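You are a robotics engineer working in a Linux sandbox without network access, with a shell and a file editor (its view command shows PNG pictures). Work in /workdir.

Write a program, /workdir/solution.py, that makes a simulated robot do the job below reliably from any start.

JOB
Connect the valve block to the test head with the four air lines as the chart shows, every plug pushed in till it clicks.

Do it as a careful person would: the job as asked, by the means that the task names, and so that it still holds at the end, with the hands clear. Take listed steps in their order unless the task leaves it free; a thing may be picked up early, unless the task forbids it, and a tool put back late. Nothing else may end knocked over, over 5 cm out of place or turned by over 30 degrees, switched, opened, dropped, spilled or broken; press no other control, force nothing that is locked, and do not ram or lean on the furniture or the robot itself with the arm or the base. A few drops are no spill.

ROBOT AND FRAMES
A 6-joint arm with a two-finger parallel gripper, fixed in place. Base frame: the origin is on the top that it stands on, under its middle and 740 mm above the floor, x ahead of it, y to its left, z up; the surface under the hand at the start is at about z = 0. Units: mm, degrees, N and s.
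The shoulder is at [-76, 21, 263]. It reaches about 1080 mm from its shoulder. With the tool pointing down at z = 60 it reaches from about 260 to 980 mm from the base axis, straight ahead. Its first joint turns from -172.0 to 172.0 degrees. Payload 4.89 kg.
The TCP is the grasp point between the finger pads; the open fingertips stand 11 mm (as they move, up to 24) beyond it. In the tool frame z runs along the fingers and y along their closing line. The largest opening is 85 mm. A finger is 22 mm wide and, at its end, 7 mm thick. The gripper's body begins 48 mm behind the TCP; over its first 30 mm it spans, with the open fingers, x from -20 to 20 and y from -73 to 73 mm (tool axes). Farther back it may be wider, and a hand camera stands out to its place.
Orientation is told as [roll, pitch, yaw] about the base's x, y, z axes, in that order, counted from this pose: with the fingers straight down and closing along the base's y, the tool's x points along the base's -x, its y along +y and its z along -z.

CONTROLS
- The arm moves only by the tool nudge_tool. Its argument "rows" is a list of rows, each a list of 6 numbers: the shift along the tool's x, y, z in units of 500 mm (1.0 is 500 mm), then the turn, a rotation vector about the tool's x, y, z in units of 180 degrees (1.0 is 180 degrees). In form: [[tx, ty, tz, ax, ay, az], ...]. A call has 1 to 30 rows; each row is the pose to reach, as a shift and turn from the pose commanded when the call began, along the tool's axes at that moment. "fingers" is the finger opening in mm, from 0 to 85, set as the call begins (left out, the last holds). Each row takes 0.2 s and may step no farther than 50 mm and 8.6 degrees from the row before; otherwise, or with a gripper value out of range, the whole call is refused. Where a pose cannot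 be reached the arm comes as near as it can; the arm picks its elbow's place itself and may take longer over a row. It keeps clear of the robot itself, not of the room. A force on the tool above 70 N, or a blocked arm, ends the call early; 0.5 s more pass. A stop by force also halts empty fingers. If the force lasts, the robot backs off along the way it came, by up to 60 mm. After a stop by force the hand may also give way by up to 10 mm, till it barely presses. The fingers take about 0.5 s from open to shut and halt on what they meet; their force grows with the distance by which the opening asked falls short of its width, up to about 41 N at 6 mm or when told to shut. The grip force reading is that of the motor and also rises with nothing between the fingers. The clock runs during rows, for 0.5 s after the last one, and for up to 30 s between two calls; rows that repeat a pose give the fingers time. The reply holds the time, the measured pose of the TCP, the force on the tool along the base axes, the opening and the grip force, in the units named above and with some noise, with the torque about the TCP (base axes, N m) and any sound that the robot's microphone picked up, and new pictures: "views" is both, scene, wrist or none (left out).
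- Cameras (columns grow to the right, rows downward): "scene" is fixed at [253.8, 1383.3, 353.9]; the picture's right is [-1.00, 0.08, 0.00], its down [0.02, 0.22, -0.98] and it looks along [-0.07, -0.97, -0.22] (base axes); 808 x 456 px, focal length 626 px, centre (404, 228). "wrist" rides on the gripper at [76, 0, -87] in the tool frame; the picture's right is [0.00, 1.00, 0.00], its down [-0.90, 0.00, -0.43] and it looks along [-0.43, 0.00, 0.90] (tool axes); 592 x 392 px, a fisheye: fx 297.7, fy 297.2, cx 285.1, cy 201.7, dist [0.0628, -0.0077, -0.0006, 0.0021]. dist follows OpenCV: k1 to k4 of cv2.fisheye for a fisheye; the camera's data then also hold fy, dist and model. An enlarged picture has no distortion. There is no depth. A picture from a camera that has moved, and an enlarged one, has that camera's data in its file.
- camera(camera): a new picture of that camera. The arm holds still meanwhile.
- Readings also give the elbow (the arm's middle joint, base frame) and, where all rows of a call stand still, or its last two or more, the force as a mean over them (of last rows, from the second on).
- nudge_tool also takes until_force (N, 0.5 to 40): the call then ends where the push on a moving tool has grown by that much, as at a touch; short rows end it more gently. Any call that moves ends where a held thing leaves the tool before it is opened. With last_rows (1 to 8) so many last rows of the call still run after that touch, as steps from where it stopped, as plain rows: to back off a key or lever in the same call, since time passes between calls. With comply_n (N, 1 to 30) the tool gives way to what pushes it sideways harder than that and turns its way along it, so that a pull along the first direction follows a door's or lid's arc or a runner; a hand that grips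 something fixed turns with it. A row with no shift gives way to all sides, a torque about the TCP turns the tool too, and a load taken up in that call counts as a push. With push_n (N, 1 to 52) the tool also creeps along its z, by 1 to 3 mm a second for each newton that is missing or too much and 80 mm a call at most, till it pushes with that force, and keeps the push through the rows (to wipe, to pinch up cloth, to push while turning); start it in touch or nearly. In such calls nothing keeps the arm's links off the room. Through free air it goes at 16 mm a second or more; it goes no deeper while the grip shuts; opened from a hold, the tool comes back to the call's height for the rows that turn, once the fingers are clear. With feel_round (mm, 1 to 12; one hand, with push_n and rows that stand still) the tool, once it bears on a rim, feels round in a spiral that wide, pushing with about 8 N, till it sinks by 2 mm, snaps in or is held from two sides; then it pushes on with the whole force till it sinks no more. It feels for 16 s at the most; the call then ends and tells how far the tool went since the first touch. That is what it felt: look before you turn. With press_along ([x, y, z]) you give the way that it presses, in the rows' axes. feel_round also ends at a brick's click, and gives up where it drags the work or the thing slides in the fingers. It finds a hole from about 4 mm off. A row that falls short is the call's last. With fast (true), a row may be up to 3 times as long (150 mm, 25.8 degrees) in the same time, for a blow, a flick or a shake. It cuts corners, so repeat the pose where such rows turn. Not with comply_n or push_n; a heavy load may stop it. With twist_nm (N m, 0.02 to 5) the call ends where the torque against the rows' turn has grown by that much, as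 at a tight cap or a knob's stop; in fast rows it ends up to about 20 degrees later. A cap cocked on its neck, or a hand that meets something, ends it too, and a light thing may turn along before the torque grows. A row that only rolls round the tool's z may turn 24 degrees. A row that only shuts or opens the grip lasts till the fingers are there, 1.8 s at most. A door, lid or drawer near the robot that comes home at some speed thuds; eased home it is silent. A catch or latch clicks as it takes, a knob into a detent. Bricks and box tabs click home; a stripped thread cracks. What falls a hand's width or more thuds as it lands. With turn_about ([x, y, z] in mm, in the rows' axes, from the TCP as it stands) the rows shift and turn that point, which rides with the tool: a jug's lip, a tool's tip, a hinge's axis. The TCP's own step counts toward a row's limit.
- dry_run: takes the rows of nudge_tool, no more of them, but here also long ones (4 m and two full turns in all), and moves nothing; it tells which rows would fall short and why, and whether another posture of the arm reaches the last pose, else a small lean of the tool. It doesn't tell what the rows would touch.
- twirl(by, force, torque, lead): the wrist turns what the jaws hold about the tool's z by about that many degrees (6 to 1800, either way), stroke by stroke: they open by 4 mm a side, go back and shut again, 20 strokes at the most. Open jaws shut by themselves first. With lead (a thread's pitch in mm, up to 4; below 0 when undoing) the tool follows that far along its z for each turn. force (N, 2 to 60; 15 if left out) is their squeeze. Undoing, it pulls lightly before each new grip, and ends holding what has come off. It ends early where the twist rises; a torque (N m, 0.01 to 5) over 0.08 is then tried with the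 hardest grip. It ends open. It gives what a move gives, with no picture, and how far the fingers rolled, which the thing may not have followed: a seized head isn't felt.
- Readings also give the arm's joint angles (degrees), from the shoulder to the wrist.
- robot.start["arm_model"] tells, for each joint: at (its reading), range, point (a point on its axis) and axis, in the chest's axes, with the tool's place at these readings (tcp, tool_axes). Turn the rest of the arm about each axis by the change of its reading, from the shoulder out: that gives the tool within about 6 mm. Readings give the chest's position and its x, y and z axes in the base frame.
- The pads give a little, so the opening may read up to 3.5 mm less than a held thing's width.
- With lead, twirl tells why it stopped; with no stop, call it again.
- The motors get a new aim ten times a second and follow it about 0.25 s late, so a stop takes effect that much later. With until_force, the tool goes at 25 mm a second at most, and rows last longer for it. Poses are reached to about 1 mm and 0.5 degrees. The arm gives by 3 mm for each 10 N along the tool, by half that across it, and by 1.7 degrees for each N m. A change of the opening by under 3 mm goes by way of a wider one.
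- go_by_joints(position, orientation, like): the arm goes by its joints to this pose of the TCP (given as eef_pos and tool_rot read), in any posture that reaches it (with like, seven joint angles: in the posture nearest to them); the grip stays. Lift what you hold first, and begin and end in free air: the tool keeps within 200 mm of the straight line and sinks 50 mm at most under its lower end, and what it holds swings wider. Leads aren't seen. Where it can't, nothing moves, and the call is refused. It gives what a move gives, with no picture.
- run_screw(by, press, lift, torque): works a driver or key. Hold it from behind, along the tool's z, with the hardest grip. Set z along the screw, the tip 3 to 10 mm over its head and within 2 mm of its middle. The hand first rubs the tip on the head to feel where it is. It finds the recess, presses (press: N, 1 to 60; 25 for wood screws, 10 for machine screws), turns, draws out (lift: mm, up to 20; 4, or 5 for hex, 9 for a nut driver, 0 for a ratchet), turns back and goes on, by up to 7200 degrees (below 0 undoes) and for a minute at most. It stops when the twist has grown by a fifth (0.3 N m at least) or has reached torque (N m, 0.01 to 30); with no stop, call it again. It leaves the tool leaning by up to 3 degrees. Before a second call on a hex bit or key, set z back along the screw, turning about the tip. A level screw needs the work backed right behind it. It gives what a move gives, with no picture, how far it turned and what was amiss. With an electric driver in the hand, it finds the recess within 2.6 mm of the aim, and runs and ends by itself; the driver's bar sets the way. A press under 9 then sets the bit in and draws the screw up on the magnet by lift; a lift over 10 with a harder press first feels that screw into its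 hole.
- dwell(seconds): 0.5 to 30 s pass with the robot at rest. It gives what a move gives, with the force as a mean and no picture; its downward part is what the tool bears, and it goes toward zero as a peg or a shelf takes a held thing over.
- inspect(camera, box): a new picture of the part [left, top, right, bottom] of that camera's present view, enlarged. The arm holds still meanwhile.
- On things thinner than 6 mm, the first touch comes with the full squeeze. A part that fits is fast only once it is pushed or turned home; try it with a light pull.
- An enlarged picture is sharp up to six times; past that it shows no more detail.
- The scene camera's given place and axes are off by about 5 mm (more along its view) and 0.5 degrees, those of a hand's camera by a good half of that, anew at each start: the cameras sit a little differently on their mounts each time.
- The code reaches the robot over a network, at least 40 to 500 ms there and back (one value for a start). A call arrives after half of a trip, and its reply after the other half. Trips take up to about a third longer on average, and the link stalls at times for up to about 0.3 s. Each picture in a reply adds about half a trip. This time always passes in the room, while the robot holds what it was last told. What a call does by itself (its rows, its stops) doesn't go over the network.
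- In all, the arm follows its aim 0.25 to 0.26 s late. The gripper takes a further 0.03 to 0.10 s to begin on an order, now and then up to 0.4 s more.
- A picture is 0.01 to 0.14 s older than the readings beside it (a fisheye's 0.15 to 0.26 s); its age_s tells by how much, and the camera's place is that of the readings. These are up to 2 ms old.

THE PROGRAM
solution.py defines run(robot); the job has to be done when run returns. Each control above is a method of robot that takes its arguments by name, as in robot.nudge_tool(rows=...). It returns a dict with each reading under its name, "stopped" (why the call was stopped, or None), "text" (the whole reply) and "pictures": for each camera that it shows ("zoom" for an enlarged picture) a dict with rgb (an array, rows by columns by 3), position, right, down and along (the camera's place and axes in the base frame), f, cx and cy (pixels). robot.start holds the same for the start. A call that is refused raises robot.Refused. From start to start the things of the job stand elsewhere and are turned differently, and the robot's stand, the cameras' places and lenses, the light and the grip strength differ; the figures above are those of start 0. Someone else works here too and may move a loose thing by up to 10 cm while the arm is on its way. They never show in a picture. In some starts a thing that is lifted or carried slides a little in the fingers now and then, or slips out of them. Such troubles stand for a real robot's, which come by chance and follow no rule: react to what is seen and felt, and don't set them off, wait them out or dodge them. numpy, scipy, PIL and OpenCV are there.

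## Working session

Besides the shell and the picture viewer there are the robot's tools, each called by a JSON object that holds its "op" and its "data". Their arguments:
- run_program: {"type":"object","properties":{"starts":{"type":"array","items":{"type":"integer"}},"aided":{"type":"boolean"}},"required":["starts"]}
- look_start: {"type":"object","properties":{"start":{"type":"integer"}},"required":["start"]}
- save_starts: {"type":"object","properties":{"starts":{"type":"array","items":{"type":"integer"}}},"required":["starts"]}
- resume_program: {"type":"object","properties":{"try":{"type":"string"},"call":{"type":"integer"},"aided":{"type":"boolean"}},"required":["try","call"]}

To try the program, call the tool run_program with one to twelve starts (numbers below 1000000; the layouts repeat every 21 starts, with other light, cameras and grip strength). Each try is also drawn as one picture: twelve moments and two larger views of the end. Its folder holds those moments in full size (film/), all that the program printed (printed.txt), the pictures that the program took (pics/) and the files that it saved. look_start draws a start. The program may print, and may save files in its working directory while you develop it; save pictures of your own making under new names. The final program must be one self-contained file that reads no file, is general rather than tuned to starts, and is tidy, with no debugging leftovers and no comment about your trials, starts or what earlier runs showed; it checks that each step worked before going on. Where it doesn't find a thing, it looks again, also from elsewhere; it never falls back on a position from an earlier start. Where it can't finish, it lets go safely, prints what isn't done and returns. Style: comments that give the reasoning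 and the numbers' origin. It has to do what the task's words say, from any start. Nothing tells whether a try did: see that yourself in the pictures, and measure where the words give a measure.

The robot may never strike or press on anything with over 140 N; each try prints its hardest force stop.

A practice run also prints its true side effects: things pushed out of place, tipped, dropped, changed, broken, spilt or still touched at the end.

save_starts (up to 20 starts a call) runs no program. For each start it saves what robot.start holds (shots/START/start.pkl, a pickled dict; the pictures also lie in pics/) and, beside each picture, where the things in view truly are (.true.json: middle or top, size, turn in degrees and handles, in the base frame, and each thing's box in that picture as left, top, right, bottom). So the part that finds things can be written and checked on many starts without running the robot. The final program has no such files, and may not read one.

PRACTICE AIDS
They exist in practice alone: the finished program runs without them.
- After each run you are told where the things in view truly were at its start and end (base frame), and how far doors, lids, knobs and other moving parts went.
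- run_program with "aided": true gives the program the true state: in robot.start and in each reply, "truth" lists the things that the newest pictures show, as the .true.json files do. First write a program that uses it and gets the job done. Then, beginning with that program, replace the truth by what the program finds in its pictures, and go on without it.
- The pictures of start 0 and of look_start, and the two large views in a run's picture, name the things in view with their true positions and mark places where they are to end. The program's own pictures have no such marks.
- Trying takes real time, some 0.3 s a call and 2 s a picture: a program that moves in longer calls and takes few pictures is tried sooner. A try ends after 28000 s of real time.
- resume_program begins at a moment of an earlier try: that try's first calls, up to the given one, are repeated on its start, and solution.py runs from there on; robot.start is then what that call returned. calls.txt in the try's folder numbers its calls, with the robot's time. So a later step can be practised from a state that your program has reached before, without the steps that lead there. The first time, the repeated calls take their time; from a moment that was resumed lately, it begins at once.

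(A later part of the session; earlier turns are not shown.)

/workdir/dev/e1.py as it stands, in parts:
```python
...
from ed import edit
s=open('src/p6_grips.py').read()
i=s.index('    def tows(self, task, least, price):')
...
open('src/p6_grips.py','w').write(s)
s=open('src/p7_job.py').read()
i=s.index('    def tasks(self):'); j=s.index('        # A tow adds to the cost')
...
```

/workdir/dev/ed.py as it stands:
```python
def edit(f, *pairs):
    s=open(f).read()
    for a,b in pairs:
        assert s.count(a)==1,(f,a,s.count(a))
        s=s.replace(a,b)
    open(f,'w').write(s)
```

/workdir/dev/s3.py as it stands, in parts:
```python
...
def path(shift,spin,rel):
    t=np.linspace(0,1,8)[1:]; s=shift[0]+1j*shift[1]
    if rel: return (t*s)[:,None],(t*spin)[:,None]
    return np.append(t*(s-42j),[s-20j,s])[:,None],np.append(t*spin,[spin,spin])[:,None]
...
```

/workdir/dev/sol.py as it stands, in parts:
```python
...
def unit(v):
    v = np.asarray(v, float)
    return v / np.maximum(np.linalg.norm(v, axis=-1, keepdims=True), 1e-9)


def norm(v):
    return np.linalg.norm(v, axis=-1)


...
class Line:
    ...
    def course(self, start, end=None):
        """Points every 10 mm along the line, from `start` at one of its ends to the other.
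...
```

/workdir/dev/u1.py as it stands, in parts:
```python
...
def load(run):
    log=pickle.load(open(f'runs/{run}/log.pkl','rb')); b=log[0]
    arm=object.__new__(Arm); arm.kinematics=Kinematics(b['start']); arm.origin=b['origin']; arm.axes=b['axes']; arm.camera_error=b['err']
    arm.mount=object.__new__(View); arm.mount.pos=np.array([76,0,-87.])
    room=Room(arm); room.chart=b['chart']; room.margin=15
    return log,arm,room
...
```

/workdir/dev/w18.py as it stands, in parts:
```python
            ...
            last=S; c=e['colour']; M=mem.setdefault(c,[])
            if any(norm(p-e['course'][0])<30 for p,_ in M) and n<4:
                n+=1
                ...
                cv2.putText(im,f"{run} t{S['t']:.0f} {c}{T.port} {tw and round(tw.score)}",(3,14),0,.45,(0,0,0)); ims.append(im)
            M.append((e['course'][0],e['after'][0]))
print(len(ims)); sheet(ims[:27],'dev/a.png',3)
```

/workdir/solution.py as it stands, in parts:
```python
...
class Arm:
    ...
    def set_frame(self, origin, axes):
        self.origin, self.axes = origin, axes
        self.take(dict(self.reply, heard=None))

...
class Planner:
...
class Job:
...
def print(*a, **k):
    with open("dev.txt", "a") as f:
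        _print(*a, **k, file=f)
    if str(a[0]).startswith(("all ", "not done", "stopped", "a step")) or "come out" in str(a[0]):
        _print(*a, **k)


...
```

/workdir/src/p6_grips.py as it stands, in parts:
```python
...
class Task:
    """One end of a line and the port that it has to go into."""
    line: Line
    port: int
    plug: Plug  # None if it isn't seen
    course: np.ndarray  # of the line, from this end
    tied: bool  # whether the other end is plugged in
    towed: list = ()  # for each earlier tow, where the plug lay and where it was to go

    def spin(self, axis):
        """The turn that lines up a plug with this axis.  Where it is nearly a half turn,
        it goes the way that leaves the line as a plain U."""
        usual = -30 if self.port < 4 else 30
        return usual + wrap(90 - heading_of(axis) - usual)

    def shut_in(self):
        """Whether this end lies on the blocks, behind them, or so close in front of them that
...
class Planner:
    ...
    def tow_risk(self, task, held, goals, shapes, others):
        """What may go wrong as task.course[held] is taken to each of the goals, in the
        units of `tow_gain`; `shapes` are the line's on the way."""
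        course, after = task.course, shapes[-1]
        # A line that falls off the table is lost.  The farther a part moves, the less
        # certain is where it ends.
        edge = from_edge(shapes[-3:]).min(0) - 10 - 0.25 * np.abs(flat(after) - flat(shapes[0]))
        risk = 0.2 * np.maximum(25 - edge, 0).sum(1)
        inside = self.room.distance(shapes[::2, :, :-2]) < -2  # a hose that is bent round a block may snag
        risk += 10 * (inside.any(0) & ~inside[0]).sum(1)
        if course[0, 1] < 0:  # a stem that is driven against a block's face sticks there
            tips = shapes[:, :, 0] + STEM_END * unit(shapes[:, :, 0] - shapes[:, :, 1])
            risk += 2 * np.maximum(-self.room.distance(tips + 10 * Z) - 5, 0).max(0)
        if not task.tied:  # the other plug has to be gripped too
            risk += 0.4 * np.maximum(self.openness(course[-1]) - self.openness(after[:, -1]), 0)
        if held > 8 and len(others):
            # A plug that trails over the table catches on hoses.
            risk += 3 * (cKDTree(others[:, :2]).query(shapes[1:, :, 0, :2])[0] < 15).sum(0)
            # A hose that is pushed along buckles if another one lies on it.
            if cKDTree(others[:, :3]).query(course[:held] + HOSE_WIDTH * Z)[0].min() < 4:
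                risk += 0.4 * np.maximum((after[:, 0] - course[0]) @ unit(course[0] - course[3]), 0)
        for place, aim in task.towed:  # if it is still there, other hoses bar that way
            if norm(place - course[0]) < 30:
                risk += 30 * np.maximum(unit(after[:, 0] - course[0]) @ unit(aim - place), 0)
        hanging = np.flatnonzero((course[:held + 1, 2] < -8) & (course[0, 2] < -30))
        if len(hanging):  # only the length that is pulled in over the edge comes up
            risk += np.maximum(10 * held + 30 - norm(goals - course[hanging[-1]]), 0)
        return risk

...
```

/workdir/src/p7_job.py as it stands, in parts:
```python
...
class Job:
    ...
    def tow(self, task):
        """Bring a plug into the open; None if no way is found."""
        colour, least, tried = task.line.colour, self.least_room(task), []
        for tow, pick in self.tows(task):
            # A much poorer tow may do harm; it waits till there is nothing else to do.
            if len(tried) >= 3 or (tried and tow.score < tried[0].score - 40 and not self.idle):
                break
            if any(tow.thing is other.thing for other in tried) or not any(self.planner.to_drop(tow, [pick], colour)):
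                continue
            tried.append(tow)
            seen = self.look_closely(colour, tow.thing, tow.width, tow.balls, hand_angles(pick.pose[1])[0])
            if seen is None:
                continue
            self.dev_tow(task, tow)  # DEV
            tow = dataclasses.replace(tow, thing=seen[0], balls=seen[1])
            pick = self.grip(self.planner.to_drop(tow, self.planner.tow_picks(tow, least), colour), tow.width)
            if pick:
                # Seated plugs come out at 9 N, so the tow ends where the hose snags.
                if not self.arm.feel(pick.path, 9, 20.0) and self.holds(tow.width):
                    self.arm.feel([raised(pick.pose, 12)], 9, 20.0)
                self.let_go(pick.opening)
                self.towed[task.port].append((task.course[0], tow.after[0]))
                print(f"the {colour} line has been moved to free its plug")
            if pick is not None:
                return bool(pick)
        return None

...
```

View /workdir/dev/a.png

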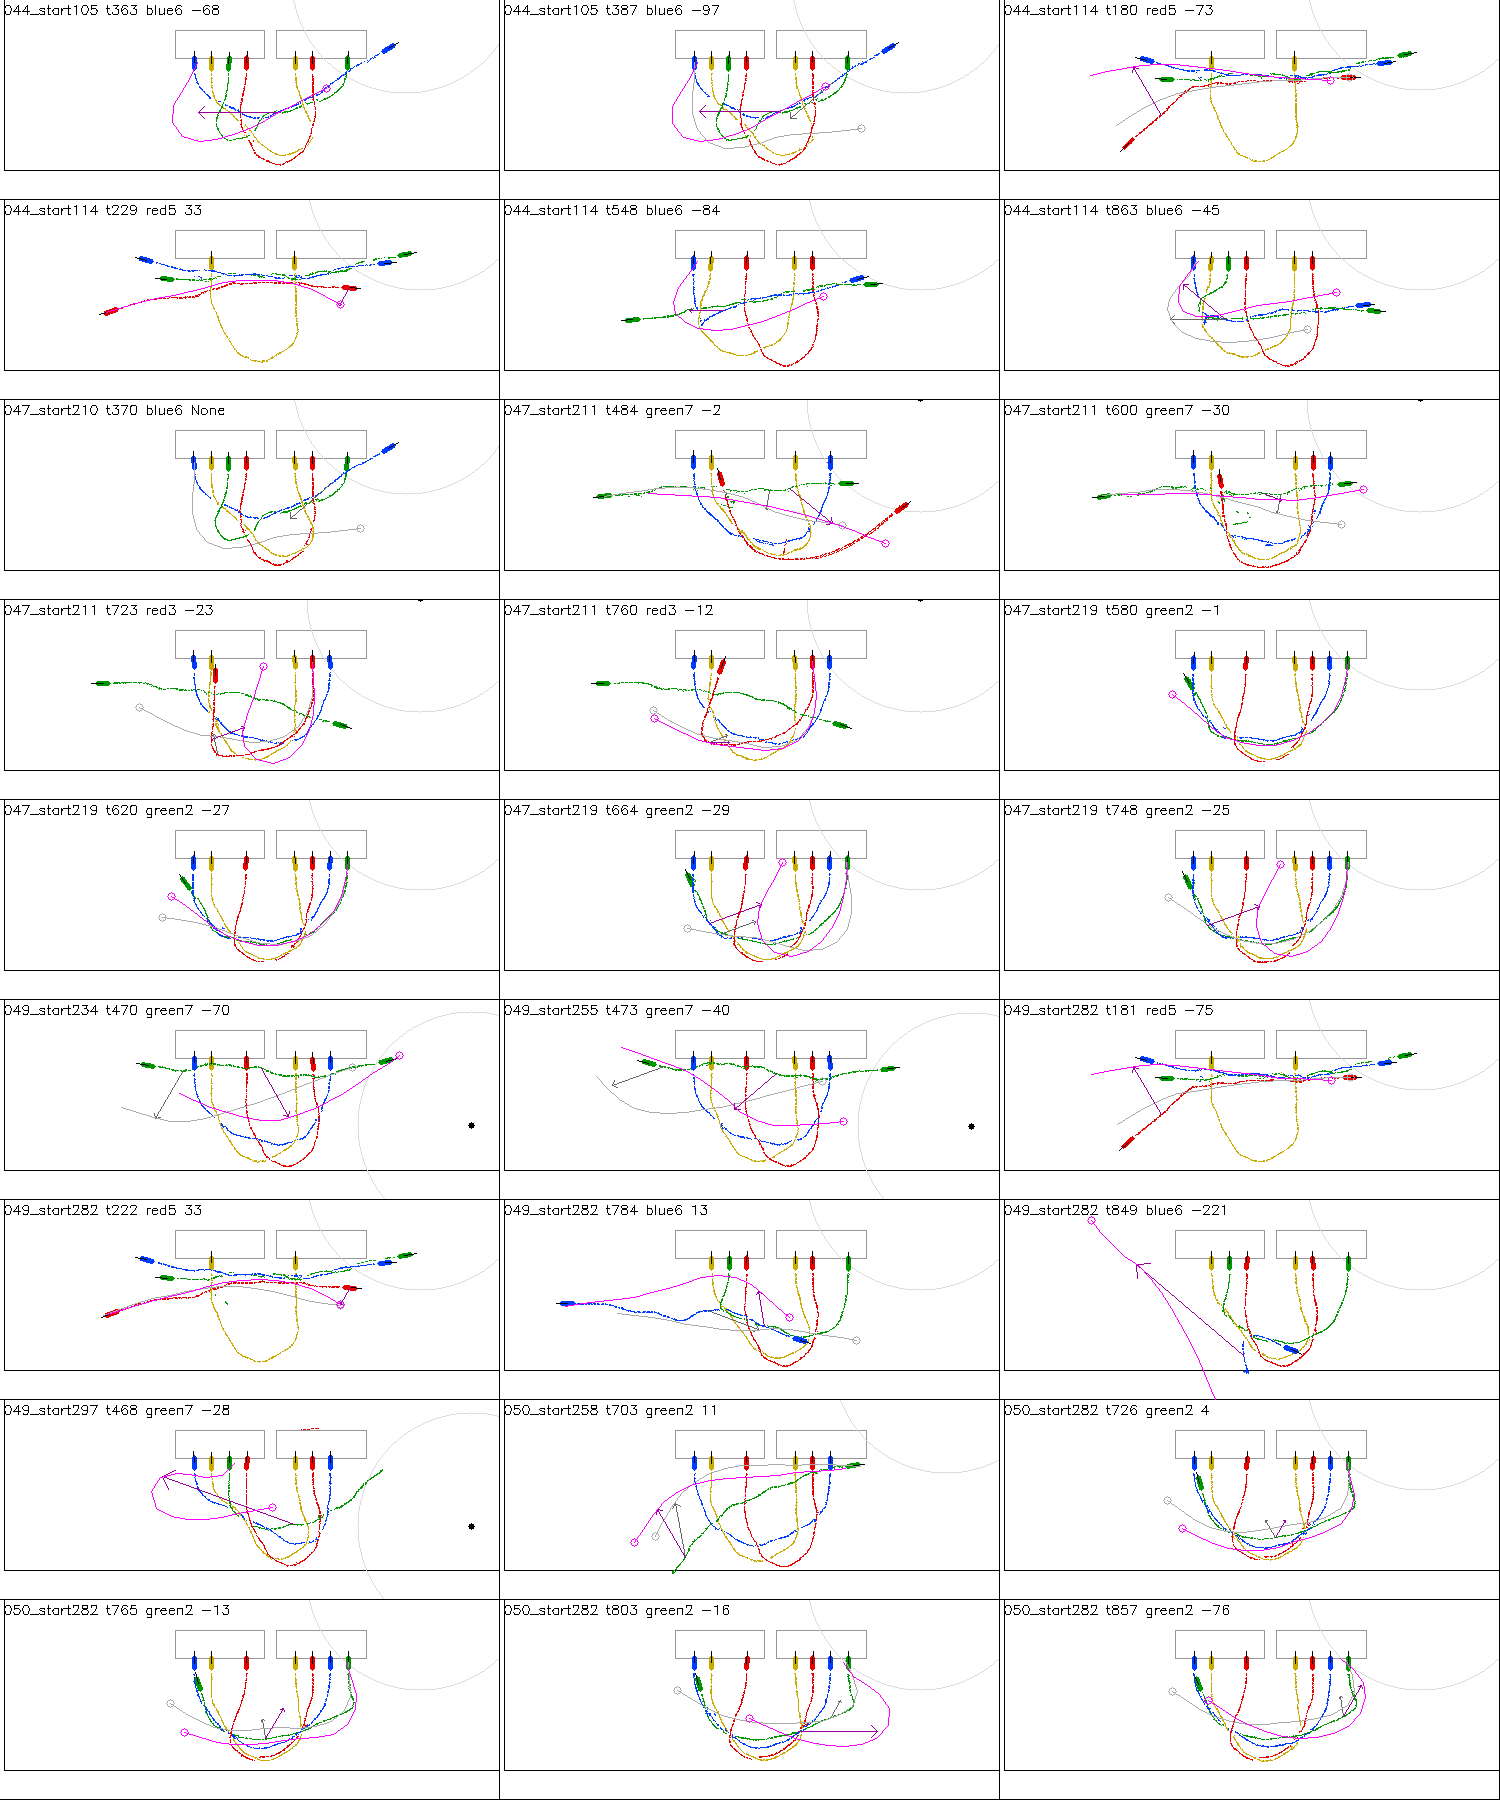

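```bash
cd /workdir && python - <<'EOF'
import sys; sys.path.insert(0,'dev')
from ed import edit
edit('src/p6_grips.py',
('''    towed: list = ()  # for each earlier tow, where the plug lay and where it was to go
''','''    towed: list = ()  # where the plug lay before each earlier tow
'''),
('''        for place, aim in task.towed:  # if it is still there, other hoses bar that way
            if norm(place - course[0]) < 30:
                risk += 30 * np.maximum(unit(after[:, 0] - course[0]) @ unit(aim - place), 0)
''','''        # A plug that tows haven't moved is held by other hoses: it can only be drawn back along its own.
        futile = sum(norm(place - course[0]) < 30 for place in task.towed)
        risk += futile * np.minimum(0.5 * cKDTree(course[:, :2]).query(after[:, 0, :2])[0], 35)
'''))
edit('src/p7_job.py',('append((task.course[0], tow.after[0]))','append(task.course[0])'))
edit('dev/w18.py',("for p,_ in M) and n<4","for p in M) and n<3"),("M.append((e['course'][0],e['after'][0]))","M.append(e['course'][0])"))
EOF
OMP_NUM_THREADS=1 python dev/w18.py 050_start282 050_start258 049_start282 049_start297 047_start219 047_start211 044_start114 049_start234
```

```text
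18
```

View /workdir/dev/a.png

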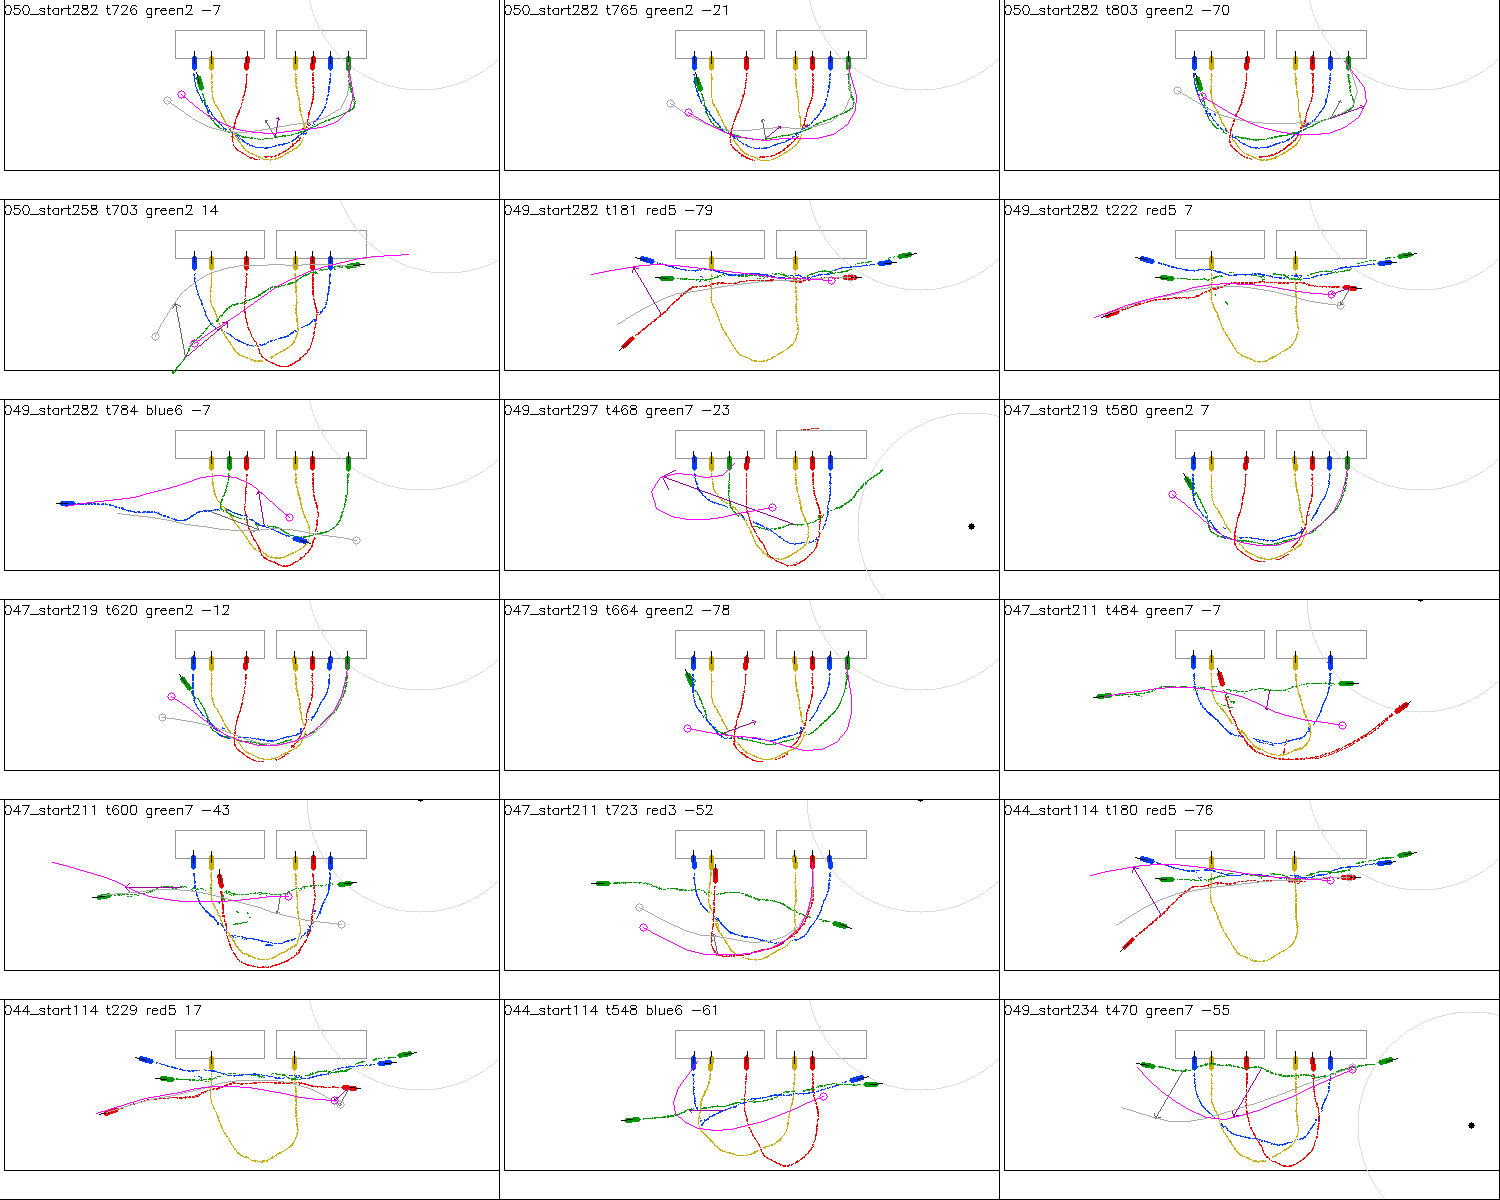

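```bash
cd /workdir && python - <<'EOF'
import sys; sys.path.insert(0,'dev')
from ed import edit
edit('src/p6_grips.py',
('''        # A plug that tows haven't moved is held by other hoses: it can only be drawn back along its own.
        futile = sum(norm(place - course[0]) < 30 for place in task.towed)
        risk += futile * np.minimum(0.5 * cKDTree(course[:, :2]).query(after[:, 0, :2])[0], 35)
''','''            # A plug that tows haven't moved is held by other hoses: it has to be drawn out along its own.
            futile = sum(norm(place - course[0]) < 30 for place in task.towed)
            drawn = norm(goals - course[held - 8]) - 80
            risk += futile * 0.25 * np.clip(150 - drawn, 0, 150)
'''))
EOF
OMP_NUM_THREADS=1 python dev/w18.py 050_start282 050_start258 049_start282 049_start297 047_start219 047_start211 044_start114 049_start234
```

```text
18
```

View /workdir/dev/a.png

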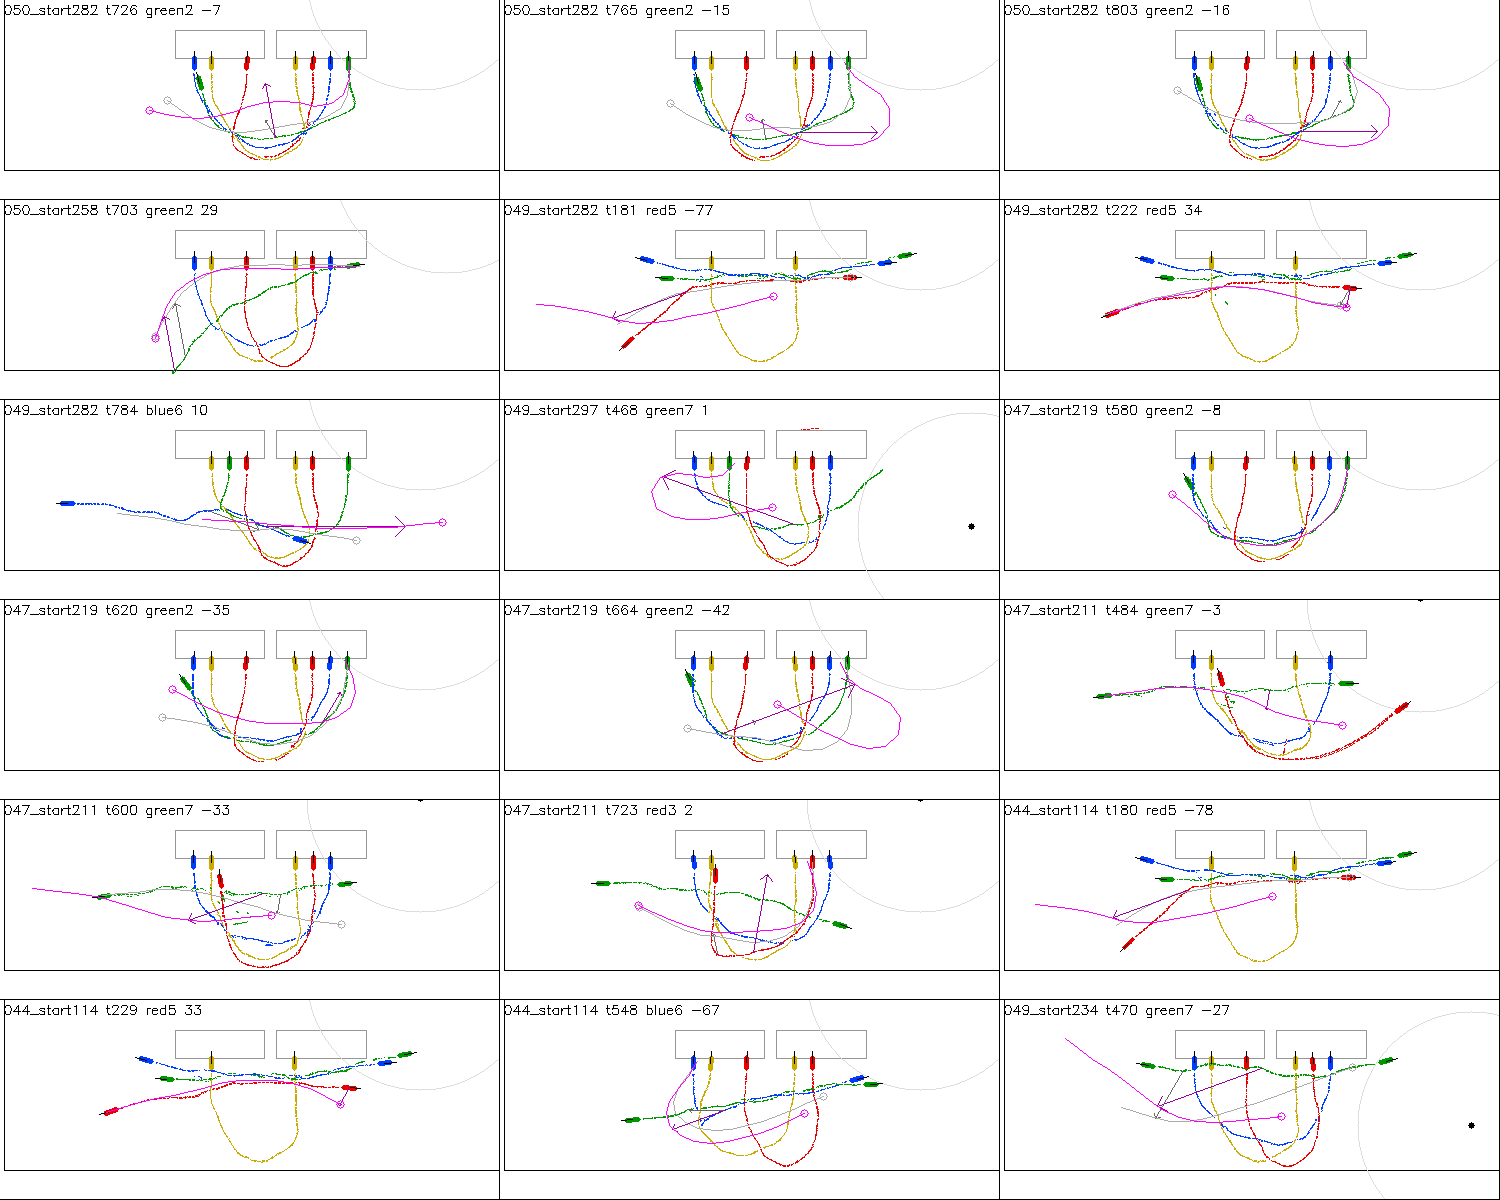

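```bash
cd /workdir && ls dev/x_* dev/*.sh; cat dev/x_res*.py 2>/dev/null | head -40; cat dev/res*.sh dev/mkres*.py 2>/dev/null | head -40; grep -n " 68[0-9]\.\| 67[0-9]\." runs/050_start282/calls.txt | cut -c1-110 | head -20
```

```text
dev/build.sh
dev/x_c2.py
dev/x_cal.py
dev/x_collect.py
dev/x_force.py
dev/x_prep.py
dev/x_t1.py
dev/x_t2.py
dev/x_t3.py
dev/x_t4.py
dev/x_v1.py
dev/x_v2.py
322:322 670.7 s nudge_tool
323:323 671.0 s dry_run
324:324 676.2 s nudge_tool
325:325 678.0 s nudge_tool
326:326 678.9 s dry_run
327:327 681.7 s nudge_tool
328:328 682.6 s dry_run
329:329 685.2 s nudge_tool
```

```bash
cd /workdir && grep -l "resume\|seated *=" dev/*.py | head; cat dev/x_force.py | head -30; sed -n 1,175p src/p1_base.py
```

```text
dev/m4.py
dev/q1.py
dev/sol.py
dev/u1.py
dev/v3.py
dev/x_t1.py
dev/x_t2.py
dev/x_v2.py


_step = Job.step


def forced_step(self):
    if not FORCE:
        return _step(self)
    kind, colour, place, shift, spin = FORCE.pop(0)
    line = self.lines[colour]
    task = min([t for t in self.tasks() if t.line is line], key=lambda t: norm(t.course[0, :2] - place))
    if kind == "connect":
        return self.connect(task) is not None
    k, tow, picks = min(self.planner.tow_spots(task, 0), key=lambda s: norm(s[1].thing.middle[:2] - place))
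    tow = dataclasses.replace(tow, shift=np.array([*shift, 0.0]), spin=spin)
    tow.after, tow.sure = task.course, True
    self.tows = lambda task: ((tow, pick) for pick in self.planner.to_drop(tow, picks, colour, False))
    self.tow(task)
    del self.tows
    return True


Job.step = forced_step
"""Connect a valve block to a test head with four air lines, as a chart shows.

The ports are found and then measured from near by, the chart is read, and one
plug after the other is looked for, picked up, measured in the fingers and
pushed in till it clicks.  A plug that can't be gripped where it lies is first
brought into the open by its hose.

Units are mm, degrees and N.  Once the ports are known, all places are in the
bench frame: origin on the table under the leftmost port, x to the right along
the ports, y into the ports, z up.
"""
import dataclasses
import functools
import itertools

import cv2
import numpy as np
from scipy import ndimage
from scipy.optimize import least_squares, linear_sum_assignment
from scipy.sparse import coo_matrix
from scipy.sparse.csgraph import connected_components, dijkstra
from scipy.spatial import cKDTree
from scipy.spatial.transform import Rotation

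X, Y, Z = np.eye(3)
TOOL_DOWN = np.diag([-1.0, 1.0, -1.0])  # the tool's axes at orientation [0, 0, 0]


class Trouble(Exception):
    """A step that can't be done; the text says which."""


def unit(v):
    v = np.asarray(v, float)
    return v / np.maximum(np.linalg.norm(v, axis=-1, keepdims=True), 1e-9)


def norm(v):
    return np.linalg.norm(v, axis=-1)


def wrap(angle):
    return (angle + 180.0) % 360.0 - 180.0


def turn(axis, angle):
    return Rotation.from_rotvec(np.asarray(axis) * angle, degrees=True).as_matrix()


def turn_between(a, b):
    """The rotation vector (degrees, in a's axes) that takes orientation a to b."""
    return Rotation.from_matrix(a.T @ b).as_rotvec(degrees=True)


def direction(heading, pitch=0.0):
    h, p = np.radians(heading), np.radians(pitch)
    return np.array([np.cos(h) * np.cos(p), np.sin(h) * np.cos(p), np.sin(p)])


def heading_of(v):
    return np.degrees(np.arctan2(v[1], v[0]))


def pitch_of(v):
    return np.degrees(np.arctan2(v[2], np.hypot(v[0], v[1])))


def hand(heading, lean=0.0, roll=0.0):
    """Tool axes with the camera behind, looking toward `heading`; the fingers
    point `lean` degrees ahead of straight down."""
    angles = [heading, -lean, roll]
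    return Rotation.from_euler("ZYX", angles, degrees=True).as_matrix() @ TOOL_DOWN


def hand_angles(R):
    heading, lean, roll = Rotation.from_matrix(R @ TOOL_DOWN).as_euler("ZYX", degrees=True)
    return np.array([heading, -lean, roll])


def spaced(poses, step, angle):
    """The same path with no step longer than `step` mm or `angle` degrees."""
    path = [poses[0]]
    for k, (p1, R1) in enumerate(poses[1:], 2):
        p0, R0 = path[-1]
        w = turn_between(R0, R1)
        n = int(np.ceil(max(norm(p1 - p0) / step, norm(w) / angle) - 1e-3))
        n = max(n, int(k == len(poses) and len(path) == 1))
        path += [(p0 + (p1 - p0) * i / n, R0 @ turn(w, i / n)) for i in range(1, n + 1)]
    return path


# ---------------------------------------------------------------- pictures

class View:
    """A picture with its camera's place (pos) and axes (rows right, down, along)."""

    def __init__(self, picture):
        self.rgb = np.asarray(picture["rgb"])
        self.pos = np.array(picture["position"], float)
        self.axes = np.array([picture[k] for k in ("right", "down", "along")], float)
        self.f = np.array([picture["f"], picture.get("fy", picture["f"])], float)
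        self.centre = np.array([picture["cx"], picture["cy"]], float) - 0.5
        self.dist = picture["dist"] if picture.get("model") == "fisheye" else None
        self.size = np.array(self.rgb.shape[1::-1])

    def moved(self, pos, axes):
        other = object.__new__(View)
        other.__dict__.update(self.__dict__, pos=pos, axes=axes)
        return other

    def corrected(self, error):
        """With the mounting error (shift, rotation vector; camera axes) taken out."""
        return self.moved(self.pos + error[:3] @ self.axes, turn(error[3:], 1).T @ self.axes)

    def in_frame(self, origin, axes):
        return self.moved((self.pos - origin) @ axes, self.axes @ axes)

    def _stretch(self, t):
        k, t2 = self.dist, t * t
        return 1 + t2 * (k[0] + t2 * (k[1] + t2 * (k[2] + t2 * k[3])))

    def project(self, points):
        q = (np.asarray(points, float) - self.pos) @ self.axes.T
        if self.dist is None:
            scale = 1 / np.maximum(q[..., 2], 1e-3)
        else:
            r = np.hypot(q[..., 0], q[..., 1]) + 1e-9
            t = np.arctan2(r, q[..., 2])
            scale = t * self._stretch(np.minimum(t, 1.4)) / r
        return self.centre + self.f * q[..., :2] * scale[..., None]

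    def rays(self, pixels):
        m = (np.asarray(pixels, float) - self.centre) / self.f
        if self.dist is None:
            return unit(np.concatenate([m, np.ones_like(m[..., :1])], -1)) @ self.axes
        r = norm(m)[..., None] + 1e-9
        t = r
        for _ in range(10):
            t = r / self._stretch(t)
        return np.concatenate([m / r * np.sin(t), np.cos(t)], -1) @ self.axes

    def on_plane(self, pixels, offset, normal=Z):
        d = self.rays(pixels)
        return self.pos + d * ((offset - self.pos @ normal) / (d @ normal))[..., None]

    def inside(self, pixels, margin=0):
        return np.all((pixels >= margin) & (pixels <= self.size - 1 - margin), -1)

    def pixel_size(self, points):
        """The width (mm) that one pixel covers at these points."""
        return norm(np.asarray(points) - self.pos) / self.f[0]

    def patch(self, middle, across, up, half, step):
        """The picture's content on a plane, squared up; also each pixel's offsets."""
        a, b = np.meshgrid(np.arange(-half[0], half[0] + 1e-6, step),
                           -np.arange(-half[1], half[1] + 1e-6, step))
        uv = self.project(middle + a[..., None] * across + b[..., None] * up)
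        uv = uv.astype(np.float32)
        image = cv2.remap(self.rgb, uv[..., 0], uv[..., 1], cv2.INTER_CUBIC)
        return image.astype(np.float32), a, b


def sample(image, pixels, order=1):
    coords = [pixels[..., 1].ravel(), pixels[..., 0].ravel()]
    values = ndimage.map_coordinates(image, coords, order=order, mode="nearest")
    return values.reshape(pixels.shape[:-1])


# ---------------------------------------------------------------- the arm

class Kinematics:
    """Joint angles for a tool pose, in closed form, from the robot's own arm model.

    It keeps to the arm's usual posture: elbow up, wrist outward.
    """
```

```bash
cd /workdir && sed -n 175,415p src/p1_base.py; cat src/p2_room.py
```

```text
    """

    def __init__(self, start):
        model = start["arm_model"]
        at = np.array(model["point"], float) + start["chest position"]
        axis = np.array(model["axis"], float)
        tcp = np.array(model["tcp"], float) + start["chest position"]

        def flat(v):
            return norm(v - axis[1] * (v @ axis[1]))

        self.shoulder = np.array([at[0, 0], at[0, 1], at[1, 2]])
        self.upper, self.fore = flat(at[3] - at[1]), flat(at[4] - at[3])
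        self.tool = (tcp - at[5]) @ axis[6]
        wrist = tcp - self.tool * axis[6]
        self.offset = (wrist - self.shoulder) @ axis[1]
        self.link = (at[5] - wrist) @ axis[5]
        self.limits = np.array(model["range"], float)
        self.chain = list(zip(at, axis, model["at"]))
        self.first_pose = tcp, np.array(model["tool_axes"], float).T

    def pose_at(self, joints):
        """The tool's pose at these joint readings."""
        p, R = self.first_pose
        for (point, axis, first), angle in zip(self.chain[::-1], joints[::-1]):
            moved = turn(axis, angle - first)
            p, R = point + moved @ (p - point), moved @ R
        return p, R

    def solve(self, p, R):
        """The seven joint readings and points along the wrist's housings, or None."""
        wrist = p - self.tool * R[:, 2]
        d = wrist - self.shoulder
        r = np.hypot(d[0], d[1])
        if r < self.offset + 30:
            return None
        q1 = np.arctan2(d[1], d[0]) - np.arcsin(self.offset / r)
        out = np.array([np.cos(q1), np.sin(q1), 0.0])
        left = np.array([-out[1], out[0], 0.0])
        link = unit(np.cross(left, R[:, 2]))
        d = d + self.link * link
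        span = np.hypot(d @ out, d[2])
        bend = (span ** 2 - self.upper ** 2 - self.fore ** 2) / (2 * self.upper * self.fore)
        if abs(bend) > 1:
            return None
        q4 = np.arccos(bend)
        q2 = np.arctan2(d @ out, d[2]) - np.arctan2(self.fore * np.sin(q4), self.upper + self.fore * bend)
        q5 = q2 + q4 - np.arctan2(link[2], -link @ out)
        q6 = np.arccos(np.clip(R[:, 2] @ left, -1, 1))
        q7 = np.arctan2(np.cross(link, R[:, 0]) @ R[:, 2], link @ R[:, 0])
        q = np.degrees([q1, q2, 0.0, q4, q5, q6, q7])
        middle = self.limits.mean(1)
        joint = wrist + self.link * link
        elbow = self.shoulder + self.upper * (np.sin(q2) * out + np.cos(q2) * Z)
        end = joint - self.offset * left
        points = [wrist, joint, joint - 0.5 * self.offset * left, end, 0.7 * end + 0.3 * elbow]
        return middle + wrap(q - middle), np.array(points)


class Arm:
    """The robot, with poses and pictures told in the working frame."""

    def __init__(self, robot):
        self.robot = robot
        self.kinematics = Kinematics(robot.start)
        self.origin, self.axes = np.zeros(3), np.eye(3)
        self.camera_error = np.zeros(6)
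        self.heard = []
        self.take(robot.start)
        self.picture = robot.start["pictures"]["wrist"]
        self.mount = View(self.picture).in_frame(self.p, self.R)  # the hand's camera in the tool's axes

    def take(self, reply):
        self.reply = reply
        base = Rotation.from_euler("xyz", reply["tool_rot"], degrees=True).as_matrix()
        self.p = (np.array(reply["eef_pos"]) - self.origin) @ self.axes
        self.R = self.axes.T @ base @ TOOL_DOWN
        self.force = np.array(reply.get("mean force", reply["ft_force"])) @ self.axes
        self.gap = reply["finger_gap"]
        self.joints = np.array(reply["joint angles"])
        self.stopped = reply["stopped"] or next((key for key in reply if "out of reach" in key), None)
        if reply.get("heard"):
            self.heard.append(str(reply["heard"]))

    @property
    def pose(self):
        return self.p, self.R

    def set_frame(self, origin, axes):
        self.origin, self.axes = origin, axes
        self.take(dict(self.reply, heard=None))

    def to_base(self, p):
        return self.origin + np.asarray(p) @ self.axes.T

    def from_base(self, p):
        return (np.asarray(p) - self.origin) @ self.axes

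    def solve(self, p, R):
        """Joint angles and wrist points of a pose that is clear of all joint stops."""
        found = self.kinematics.solve(self.to_base(p), self.axes @ R)
        if found is None:
            return None
        q, points = found
        # Margins: the model is good to about a degree; a straight elbow or
        # wrist makes the tool's motion jerky.
        margin = np.array([5, 5, 0, 6, 4, 5, 4])
        low, high = self.kinematics.limits.T
        if np.any(q < low + margin) or np.any(q > high - margin) or q[3] < 18 or not 20 < abs(q[5]) < 160:
            return None
        if q[3] > np.interp(q[4], (50, 90, 110), (128, 146, 158)):  # the hand would meet the upper arm
            return None
        return q, self.from_base(points)

    def unfold(self):
        """Bring an arm that is in any other posture into the usual one.  It is stretched,
        which lifts the hand over the stand's post, stood upright, and only then swung round."""
        usual = self.kinematics.solve(self.to_base(self.p), self.axes @ self.R)
        if usual is not None and np.abs(usual[0] - self.joints).max() < 10:
            return
        first, lean, last = self.joints[0], np.clip(self.joints[1], -60, 60), self.joints[5:]
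        for goal in ([first, lean, 0, 20, 100, *last], [first, 0, 0, 20, 100, *last],
                     [0, 0, 0, 20, 100, 90, 0], [0, 0, 0, 90, 90, 90, 0]):
            # In steps of 25 degrees the tool stays near enough to a straight line for the robot.
            for joints in np.linspace(self.joints, goal, int(np.abs(goal - self.joints).max() / 25) + 2)[1:]:
                p, R = self.kinematics.pose_at(joints)
                angles = Rotation.from_matrix(R @ TOOL_DOWN).as_euler("xyz", degrees=True).tolist()
                self.take(self.robot.go_by_joints(position=p.tolist(), orientation=angles, like=joints.tolist()))

    def joints_allow(self, poses):
        """Whether all poses are in reach without a joint running over its stop."""
        last = None
        for pose in poses:
            found = self.solve(*pose)
            if found is None or (last is not None and np.abs(found[0] - last).max() > 90):
                return False
            last = found[0]
        return True

    def robot_allows(self, poses):
        """The robot's own check, which also knows where the arm would meet itself."""
        picks = np.unique(np.linspace(0, len(poses) - 1, 30).round().astype(int))
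        reply = self.robot.dry_run(rows=self.rows([poses[k] for k in picks]))
        return "would fall short" not in reply["text"]

    def rows(self, poses):
        """The poses as the robot takes them.  A turn runs on past 180 degrees without a jump."""
        rows, last = [], np.zeros(3)
        for p, R in poses:
            w = turn_between(self.R, R)
            last = min(w, w - 360 * unit(w), key=lambda option: norm(option - last))
            rows.append([*((p - self.p) @ self.R / 500), *(last / 180)])
        return np.array(rows).tolist()

    def follow(self, poses, step=45.0, angle=8.0, hold=0, views="none", **options):
        """Go through the poses; False if the robot ended the motion early.  The rows are
        reckoned from the measured pose, so each call makes good what the last one missed."""
        path = spaced([self.pose, *poses], step, angle)[1:]
        path += path[-1:] * hold
        while path:
            # A call starts from the pose reached, which may be a little off the path.
            path = spaced([self.pose, path[0]], 49.0, 8.5)[1:] + path[1:]
            count = next((k for k, (_, R) in enumerate(path[:30]) if norm(turn_between(self.R, R)) > 165), 30)
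            part, path = path[:count], path[count:]
            self.take(self.robot.nudge_tool(rows=self.rows(part), views="none" if path else views, **options))
            if self.stopped:
                return False
        return True

    def go(self, p=None, R=None, **options):
        return self.follow([(self.p if p is None else p, self.R if R is None else R)], **options)

    def feel(self, poses, force, step):
        """Go through the poses till something pushes back this hard; False if it does.
        A jolt of the arm itself can set that stop off too, so the motion is taken up
        again for as long as it gains ground and nothing presses."""
        path = spaced([self.pose, *poses], step, 8.0)[1:]
        for attempt in range(5):
            before, load = self.p, self.force
            if self.follow(path, step, until_force=force):
                return True
            if (attempt and norm(self.p - before) < 0.3 * step) or norm(self.force - load) > 0.6 * force:
                break
            off = [norm(p - self.p) + norm(turn_between(self.R, R)) for p, R in path]
            path = path[min(np.argmin(off) + 1, len(path) - 1):]
        return False

    def route(self, start, end, height, bulge=0.0, spin=None):
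        """Poses from start to end by way of this height, round the robot's base.  The
        hand turns by `spin`, or else the way that keeps the last joint off its stop."""
        (p0, R0), (p1, R1) = start, end
        axis = self.from_base(self.kinematics.shoulder) * (1, 1, 0)
        a0 = hand_angles(R0)
        change = wrap(hand_angles(R1) - a0)
        ends = [self.kinematics.solve(self.to_base(p), self.axes @ R) for p, R in (start, end)]
        if spin is None and all(e is not None for e in ends):
            dq = ends[1][0] - ends[0][0]
            spin = dq[0] - dq[6]
        change[0] += 360 * np.round(((spin or 0) - change[0]) / 360)
        r0, r1 = norm((p0 - axis)[:2]), norm((p1 - axis)[:2])
        b0, swing = heading_of(p0 - axis), wrap(heading_of(p1 - axis) - heading_of(p0 - axis))
        z0, z1 = max(p0[2], height), max(p1[2], height)
        n = int(max((norm(p1 - p0) + 2 * bulge) / 40, norm(change) / 7.5)) + 1
        across = [(axis + (r0 + (r1 - r0) * t + bulge * np.sin(np.pi * t)) * direction(b0 + swing * t)
                   + (z0 + (z1 - z0) * t) * Z, hand(*(a0 + change * t))) for t in np.linspace(0, 1, n + 1)]
        return spaced([start, *across, end], 45.0, 8.0)

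    def camera_pose(self, place, heading, lean):
        """The tool pose that puts the hand's camera at this place."""
        R = hand(heading, lean)
        return np.asarray(place, float) - R @ self.mount.pos, R

    def raw_view(self, picture):
        """A fresh picture of the hand's camera in the base frame.  The camera's place is
        taken from the tool's, as its own reading is off from that by a mm or two."""
        view = View(picture)
        return view.moved(self.to_base(self.p + self.R @ self.mount.pos), view.axes)

    def rectified(self, view):
        """A raw view in the working frame, without the camera's mounting error."""
        return view.corrected(self.camera_error).in_frame(self.origin, self.axes)

    def view(self, picture):
        return self.rectified(self.raw_view(picture))

    def look(self, poses=(), **options):
        """Go through the poses and take a picture.  The fisheye's pictures are up to
        0.26 s old and the arm settles late, hence two rows at rest."""
        if not self.follow(list(poses) or [self.pose], hold=2, views="wrist", **options):
            self.go(hold=2, views="wrist")
        self.picture = self.reply["pictures"]["wrist"]
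        return self.view(self.picture)

    def zoom(self, camera, picture, pixels, margin, least):
        """An enlarged picture of the part of `picture` that holds these pixels."""
        size = np.array(picture["rgb"].shape[1::-1])
        low, high = pixels.min(0) - margin, pixels.max(0) + margin
        half = np.minimum(np.maximum(high - low, least), size) / 2
        middle = np.clip((low + high) / 2, half, size - half)
        box = [int(round(v)) for v in (*(middle - half), *(middle + half))]
        return self.robot.inspect(camera=camera, box=box)["pictures"]["zoom"]


# ---------------------------------------------------------------- keeping clear

# The fixed hardware as boxes (x, y and z from .. to), measured from pictures.
BLOCKS = np.array([
    [-42, 162, -2, 60, 0, 6], [188, 392, -2, 60, 0, 6],            # foot plates
    [-22, 142, 0, 55, 0, 76], [-60, -22, 18, 38, 32, 50],          # valve block, silencer
    [-15, 135, 13, 58, 76, 99], [-15, 135, 31, 58, 99, 116],       # valves with their buttons, coils
    [208, 375, 0, 58, 0, 76], [224, 358, 7, 53, 76, 94],           # head block, plates
    [266, 316, 8, 52, 94, 138], [247, 348, 4, 56, 136, 161],       # swivel, arm
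    [346, 422, 10, 52, 132, 164], [279, 305, 17, 44, 161, 177]], float)  # jaws, knob
# The robot's own stand, in its base frame: plate, foot, first joint, post.
STAND = np.array([[-140, 145, -210, 110, 65, 100], [-100, 110, -150, 80, 0, 65],
                  [-20, 140, -80, 80, 100, 330], [-135, -65, -190, -120, 0, 1500]], float)
TABLE_FRONT, TABLE_LEFT, TABLE_RIGHT = -258.0, -430.0, 760.0
TABLE = np.array([[TABLE_LEFT - 20, TABLE_RIGHT + 40, TABLE_FRONT - 4, 500, -90, 0]])  # with its apron
WRIST_RADII = np.array([52, 55, 65, 80, 80])  # of the housings, from the hand to the forearm
TIP, HALF_PAD = 24.0, 11.0  # the shut fingers' reach beyond the TCP, and half their width


def box_distance(points, boxes):
    """Each point's distance from the nearest box; below 0 inside one."""
    sides, p = boxes.T[:, :, None].astype(np.float32), points.reshape(-1, 3).T[:, None].astype(np.float32, order="C")
    out = np.maximum(sides[::2] - p, p - sides[1::2])
    d = np.sqrt((np.maximum(out, 0) ** 2).sum(0)) + np.minimum(out.max(0), 0)
    return d.min(0).reshape(points.shape[:-1])


def hand_boxes(gap):
    """The hand in its own axes, at this opening; the first six are the tapered fingers."""
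    g = gap / 2
    tip = np.interp(gap, [0, 14, 30, 60, 85], [24, 24, 23.2, 19, 12])
    return np.array([
        [-11, 11, g, g + 7, tip - 7, tip], [-11, 11, -g - 7, -g, tip - 7, tip],
        [-11, 11, g, g + 10, tip - 15, tip - 7], [-11, 11, -g - 10, -g, tip - 15, tip - 7],
        [-11, 11, g, g + 14.5, -22, tip - 15], [-11, 11, -g - 14.5, -g, -22, tip - 15],
        [-15, 15, -g - 33, g + 33, -35, -22], [-18, 18, -g / 2 - 49, g / 2 + 49, -52, -35],  # linkage
        [-20, 20, -g / 5 - 65, g / 5 + 65, -78, -52],
        [-32, 32, -45, 45, -100, -78], [-38, 38, -38, 38, -200, -100],         # body
        [-56, -30, -18, 18, -129, -84], [30, 100, -13, 13, -123, -85]], float)  # socket, camera


@functools.lru_cache(None)
def hand_points(gap):
    """Points along the edges of the hand's boxes."""
    points = []
    for box in hand_boxes(gap):
        ticks = [np.linspace(a, b, int((b - a) / 18) + 2) for a, b in box.reshape(3, 2)]
        grid = np.stack(np.meshgrid(*ticks), -1).reshape(-1, 3)
        points.append(grid[((grid == box[::2]) | (grid == box[1::2])).sum(1) >= 2])
    return np.concatenate(points)


def from_edge(places):
    """How far places are inside the table's open edges."""
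    x, y = places[..., 0], places[..., 1]
    return np.minimum(y - TABLE_FRONT, np.minimum(x - TABLE_LEFT, TABLE_RIGHT - x))


def over_table(p, R, gap):
    """The hand's distance from the table."""
    return box_distance(p + hand_points(round(gap)) @ R.T, TABLE).min()


class Room:
    """What the arm has to keep clear of, and ways round it."""

    def __init__(self, arm):
        self.arm = arm
        self.chart = None  # (origin, axes, box), once it is found
        self.lines = {}  # for each colour balls (x, y, z, radius) along the line, as last seen
        self.margin = 50.0  # until the blocks are measured from near by

    def distance(self, points):
        """From the fixed things, the table apart."""
        d = np.minimum(box_distance(points, BLOCKS), box_distance(self.arm.to_base(points), STAND))
        if self.chart is not None:
            origin, axes, box = self.chart
            d = np.minimum(d, box_distance((points - origin) @ axes, box))
        return d

    def clearance(self, p, R, gap):
        """The least distance of hand and wrist from the fixed things; -inf out of reach."""
        found = self.arm.solve(p, R)
        if found is None:
            return -np.inf
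        wrist = np.minimum(self.distance(found[1]), found[1][:, 2]) - WRIST_RADII
        return min(self.distance(p + hand_points(round(gap)) @ R.T).min(), wrist.min())

    def balls(self, but=None):
        return np.concatenate([np.zeros((0, 4))] + [b for colour, b in self.lines.items() if colour != but])

    def passable(self, path, gap, carrying=None):
        """Whether the hand keeps its margin from everything along the path, or near
        the path's ends at least as far as it is there.  `carrying` is the colour of a
        line in the hand and points on it, in the hand's axes."""
        if not self.arm.joints_allow(path[1:]):
            return False
        colour, load = carrying or (None, None)
        balls = self.balls(but=colour)

        def room_at(p, R):
            near = balls[norm(balls[:, :3] - p) < 200]
            d = np.min(box_distance((near[:, :3] - p) @ R, hand_boxes(gap)) - near[:, 3],
                       initial=min(self.clearance(p, R, gap), over_table(p, R, gap)))
            return d if load is None else min(d, self.distance(p + load @ R.T).min())

        path = spaced(path, 20.0, 8.0)
        ends = [(p, room_at(p, R) - 2) for p, R in (path[0], path[-1])]
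        for p, R in path[1:]:
            needed = min([self.margin] + [d + 0.1 * max(norm(p - end) - 40, 0) for end, d in ends if d > -np.inf])
            if room_at(p, R) < needed:
                return False
        return True

    def ways(self, start, end, gap, spin=None, carrying=None):
        """Clear paths between two poses, the lowest and most direct first."""
        lowest = min(start[0][2], end[0][2])
        for bulge, height in itertools.product((0, 90, 180), [0] + [h for h in (125, 170, 230, 320) if h > lowest]):
            path = self.arm.route(start, end, height, bulge, spin)
            if self.passable(path, gap, carrying):
                yield path[1:]

    def way_to(self, pose, gap):
        """A clear path of the empty hand from where it is to this pose, or None."""
        if self.clearance(*pose, gap) < 3:
            return None
        for path in itertools.islice(self.ways(self.arm.pose, pose, max(gap, self.arm.gap)), 6):
            if self.arm.robot_allows(path):
                return path
        return None

    def look_from(self, places, target, headings, gap=85):
        """Take a picture of `target` from the first of these camera places that the
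        hand can get to; None if there is none."""
        for place, heading in itertools.product(places, headings):
            way = np.asarray(target, float) - place
            # The fingers cover the picture from 10 degrees beyond its middle, which is
            # itself 25 degrees beyond their direction: aim the fingers 20 degrees short.
            lean = np.degrees(np.arctan2(way @ direction(heading), -way[2])) - 20
            pose = self.arm.camera_pose(place, heading, lean)
            clear = min(self.clearance(*pose, gap), over_table(*pose, gap)) > self.margin
            path = self.way_to(pose, gap) if clear else None
            if path is not None:
                return self.arm.look(path, fingers=gap)
        return None

    def around(self, place, reach=160):
        """This camera place, and then others near it for when it is out of reach."""
        out = unit((place - self.arm.from_base(self.arm.kinematics.shoulder)) * (1, 1, 0))
        shifts = [a * out + b * Z for a in (0, 0.3, -0.3, 0.6, -0.6, 1, -1) for b in (0, -0.3, -0.6)]
        return [place + reach * s for s in sorted(shifts, key=norm)]
```

```bash
cd /workdir && cat > dev/mkresume.py <<'EOF'
"""python dev/mkresume.py RUN T : solution.py that carries on from the survey at time T; prints the call to resume at"""
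import sys,pickle,glob,re,numpy as np,base64
run,t=sys.argv[1],float(sys.argv[2])
log=pickle.load(open(f'runs/{run}/log.pkl','rb')); b=log[0]
e=min([e for e in log if e['kind']=='survey'],key=lambda e:abs(e['t']-t))
src=''.join(open(f).read() for f in sorted(glob.glob('src/p*.py')))+open('dev/x_v2.py').read()
blob=base64.b64encode(pickle.dumps((b,e['seated']))).decode()
src+=f'''

import base64
B, SEATED = pickle.loads(base64.b64decode("{blob}"))
_run2 = run
def run(robot):
    class Proxy:
        start = dict(robot.nudge_tool(rows=[[0] * 6], views="wrist"), arm_model=B["start"]["arm_model"])
        def __getattr__(self, k): return getattr(robot, k)
    def prepare(self):
        self.arm.set_frame(B["origin"], B["axes"]); self.arm.camera_error = B["err"]
        self.room.chart, self.room.margin, self.wiring, self.seated = B["chart"], 15, B["wiring"], set(SEATED)
        self.planner = Planner(self.room)
    Job.prepare = prepare
    _run2(Proxy())
'''
open('solution.py','w').write(src)
calls=[(int(l.split()[0]),float(l.split()[1])) for l in open(f'runs/{run}/calls.txt') if re.match(r'\d+ ',l)]
print(e['t'],e['seated'],'call',min(calls,key=lambda c:abs(c[1]-e['t'])))
EOF
grep -n "margin = " src/p3_bench.py; python dev/mkresume.py 050_start282 685
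```

```text
214:    room.margin = 25.0
231:                arm.camera_error, room.margin = error, 15.0
685.2 {0, 1, 3, 4, 5, 6, 7} call (329, 685.2)
```

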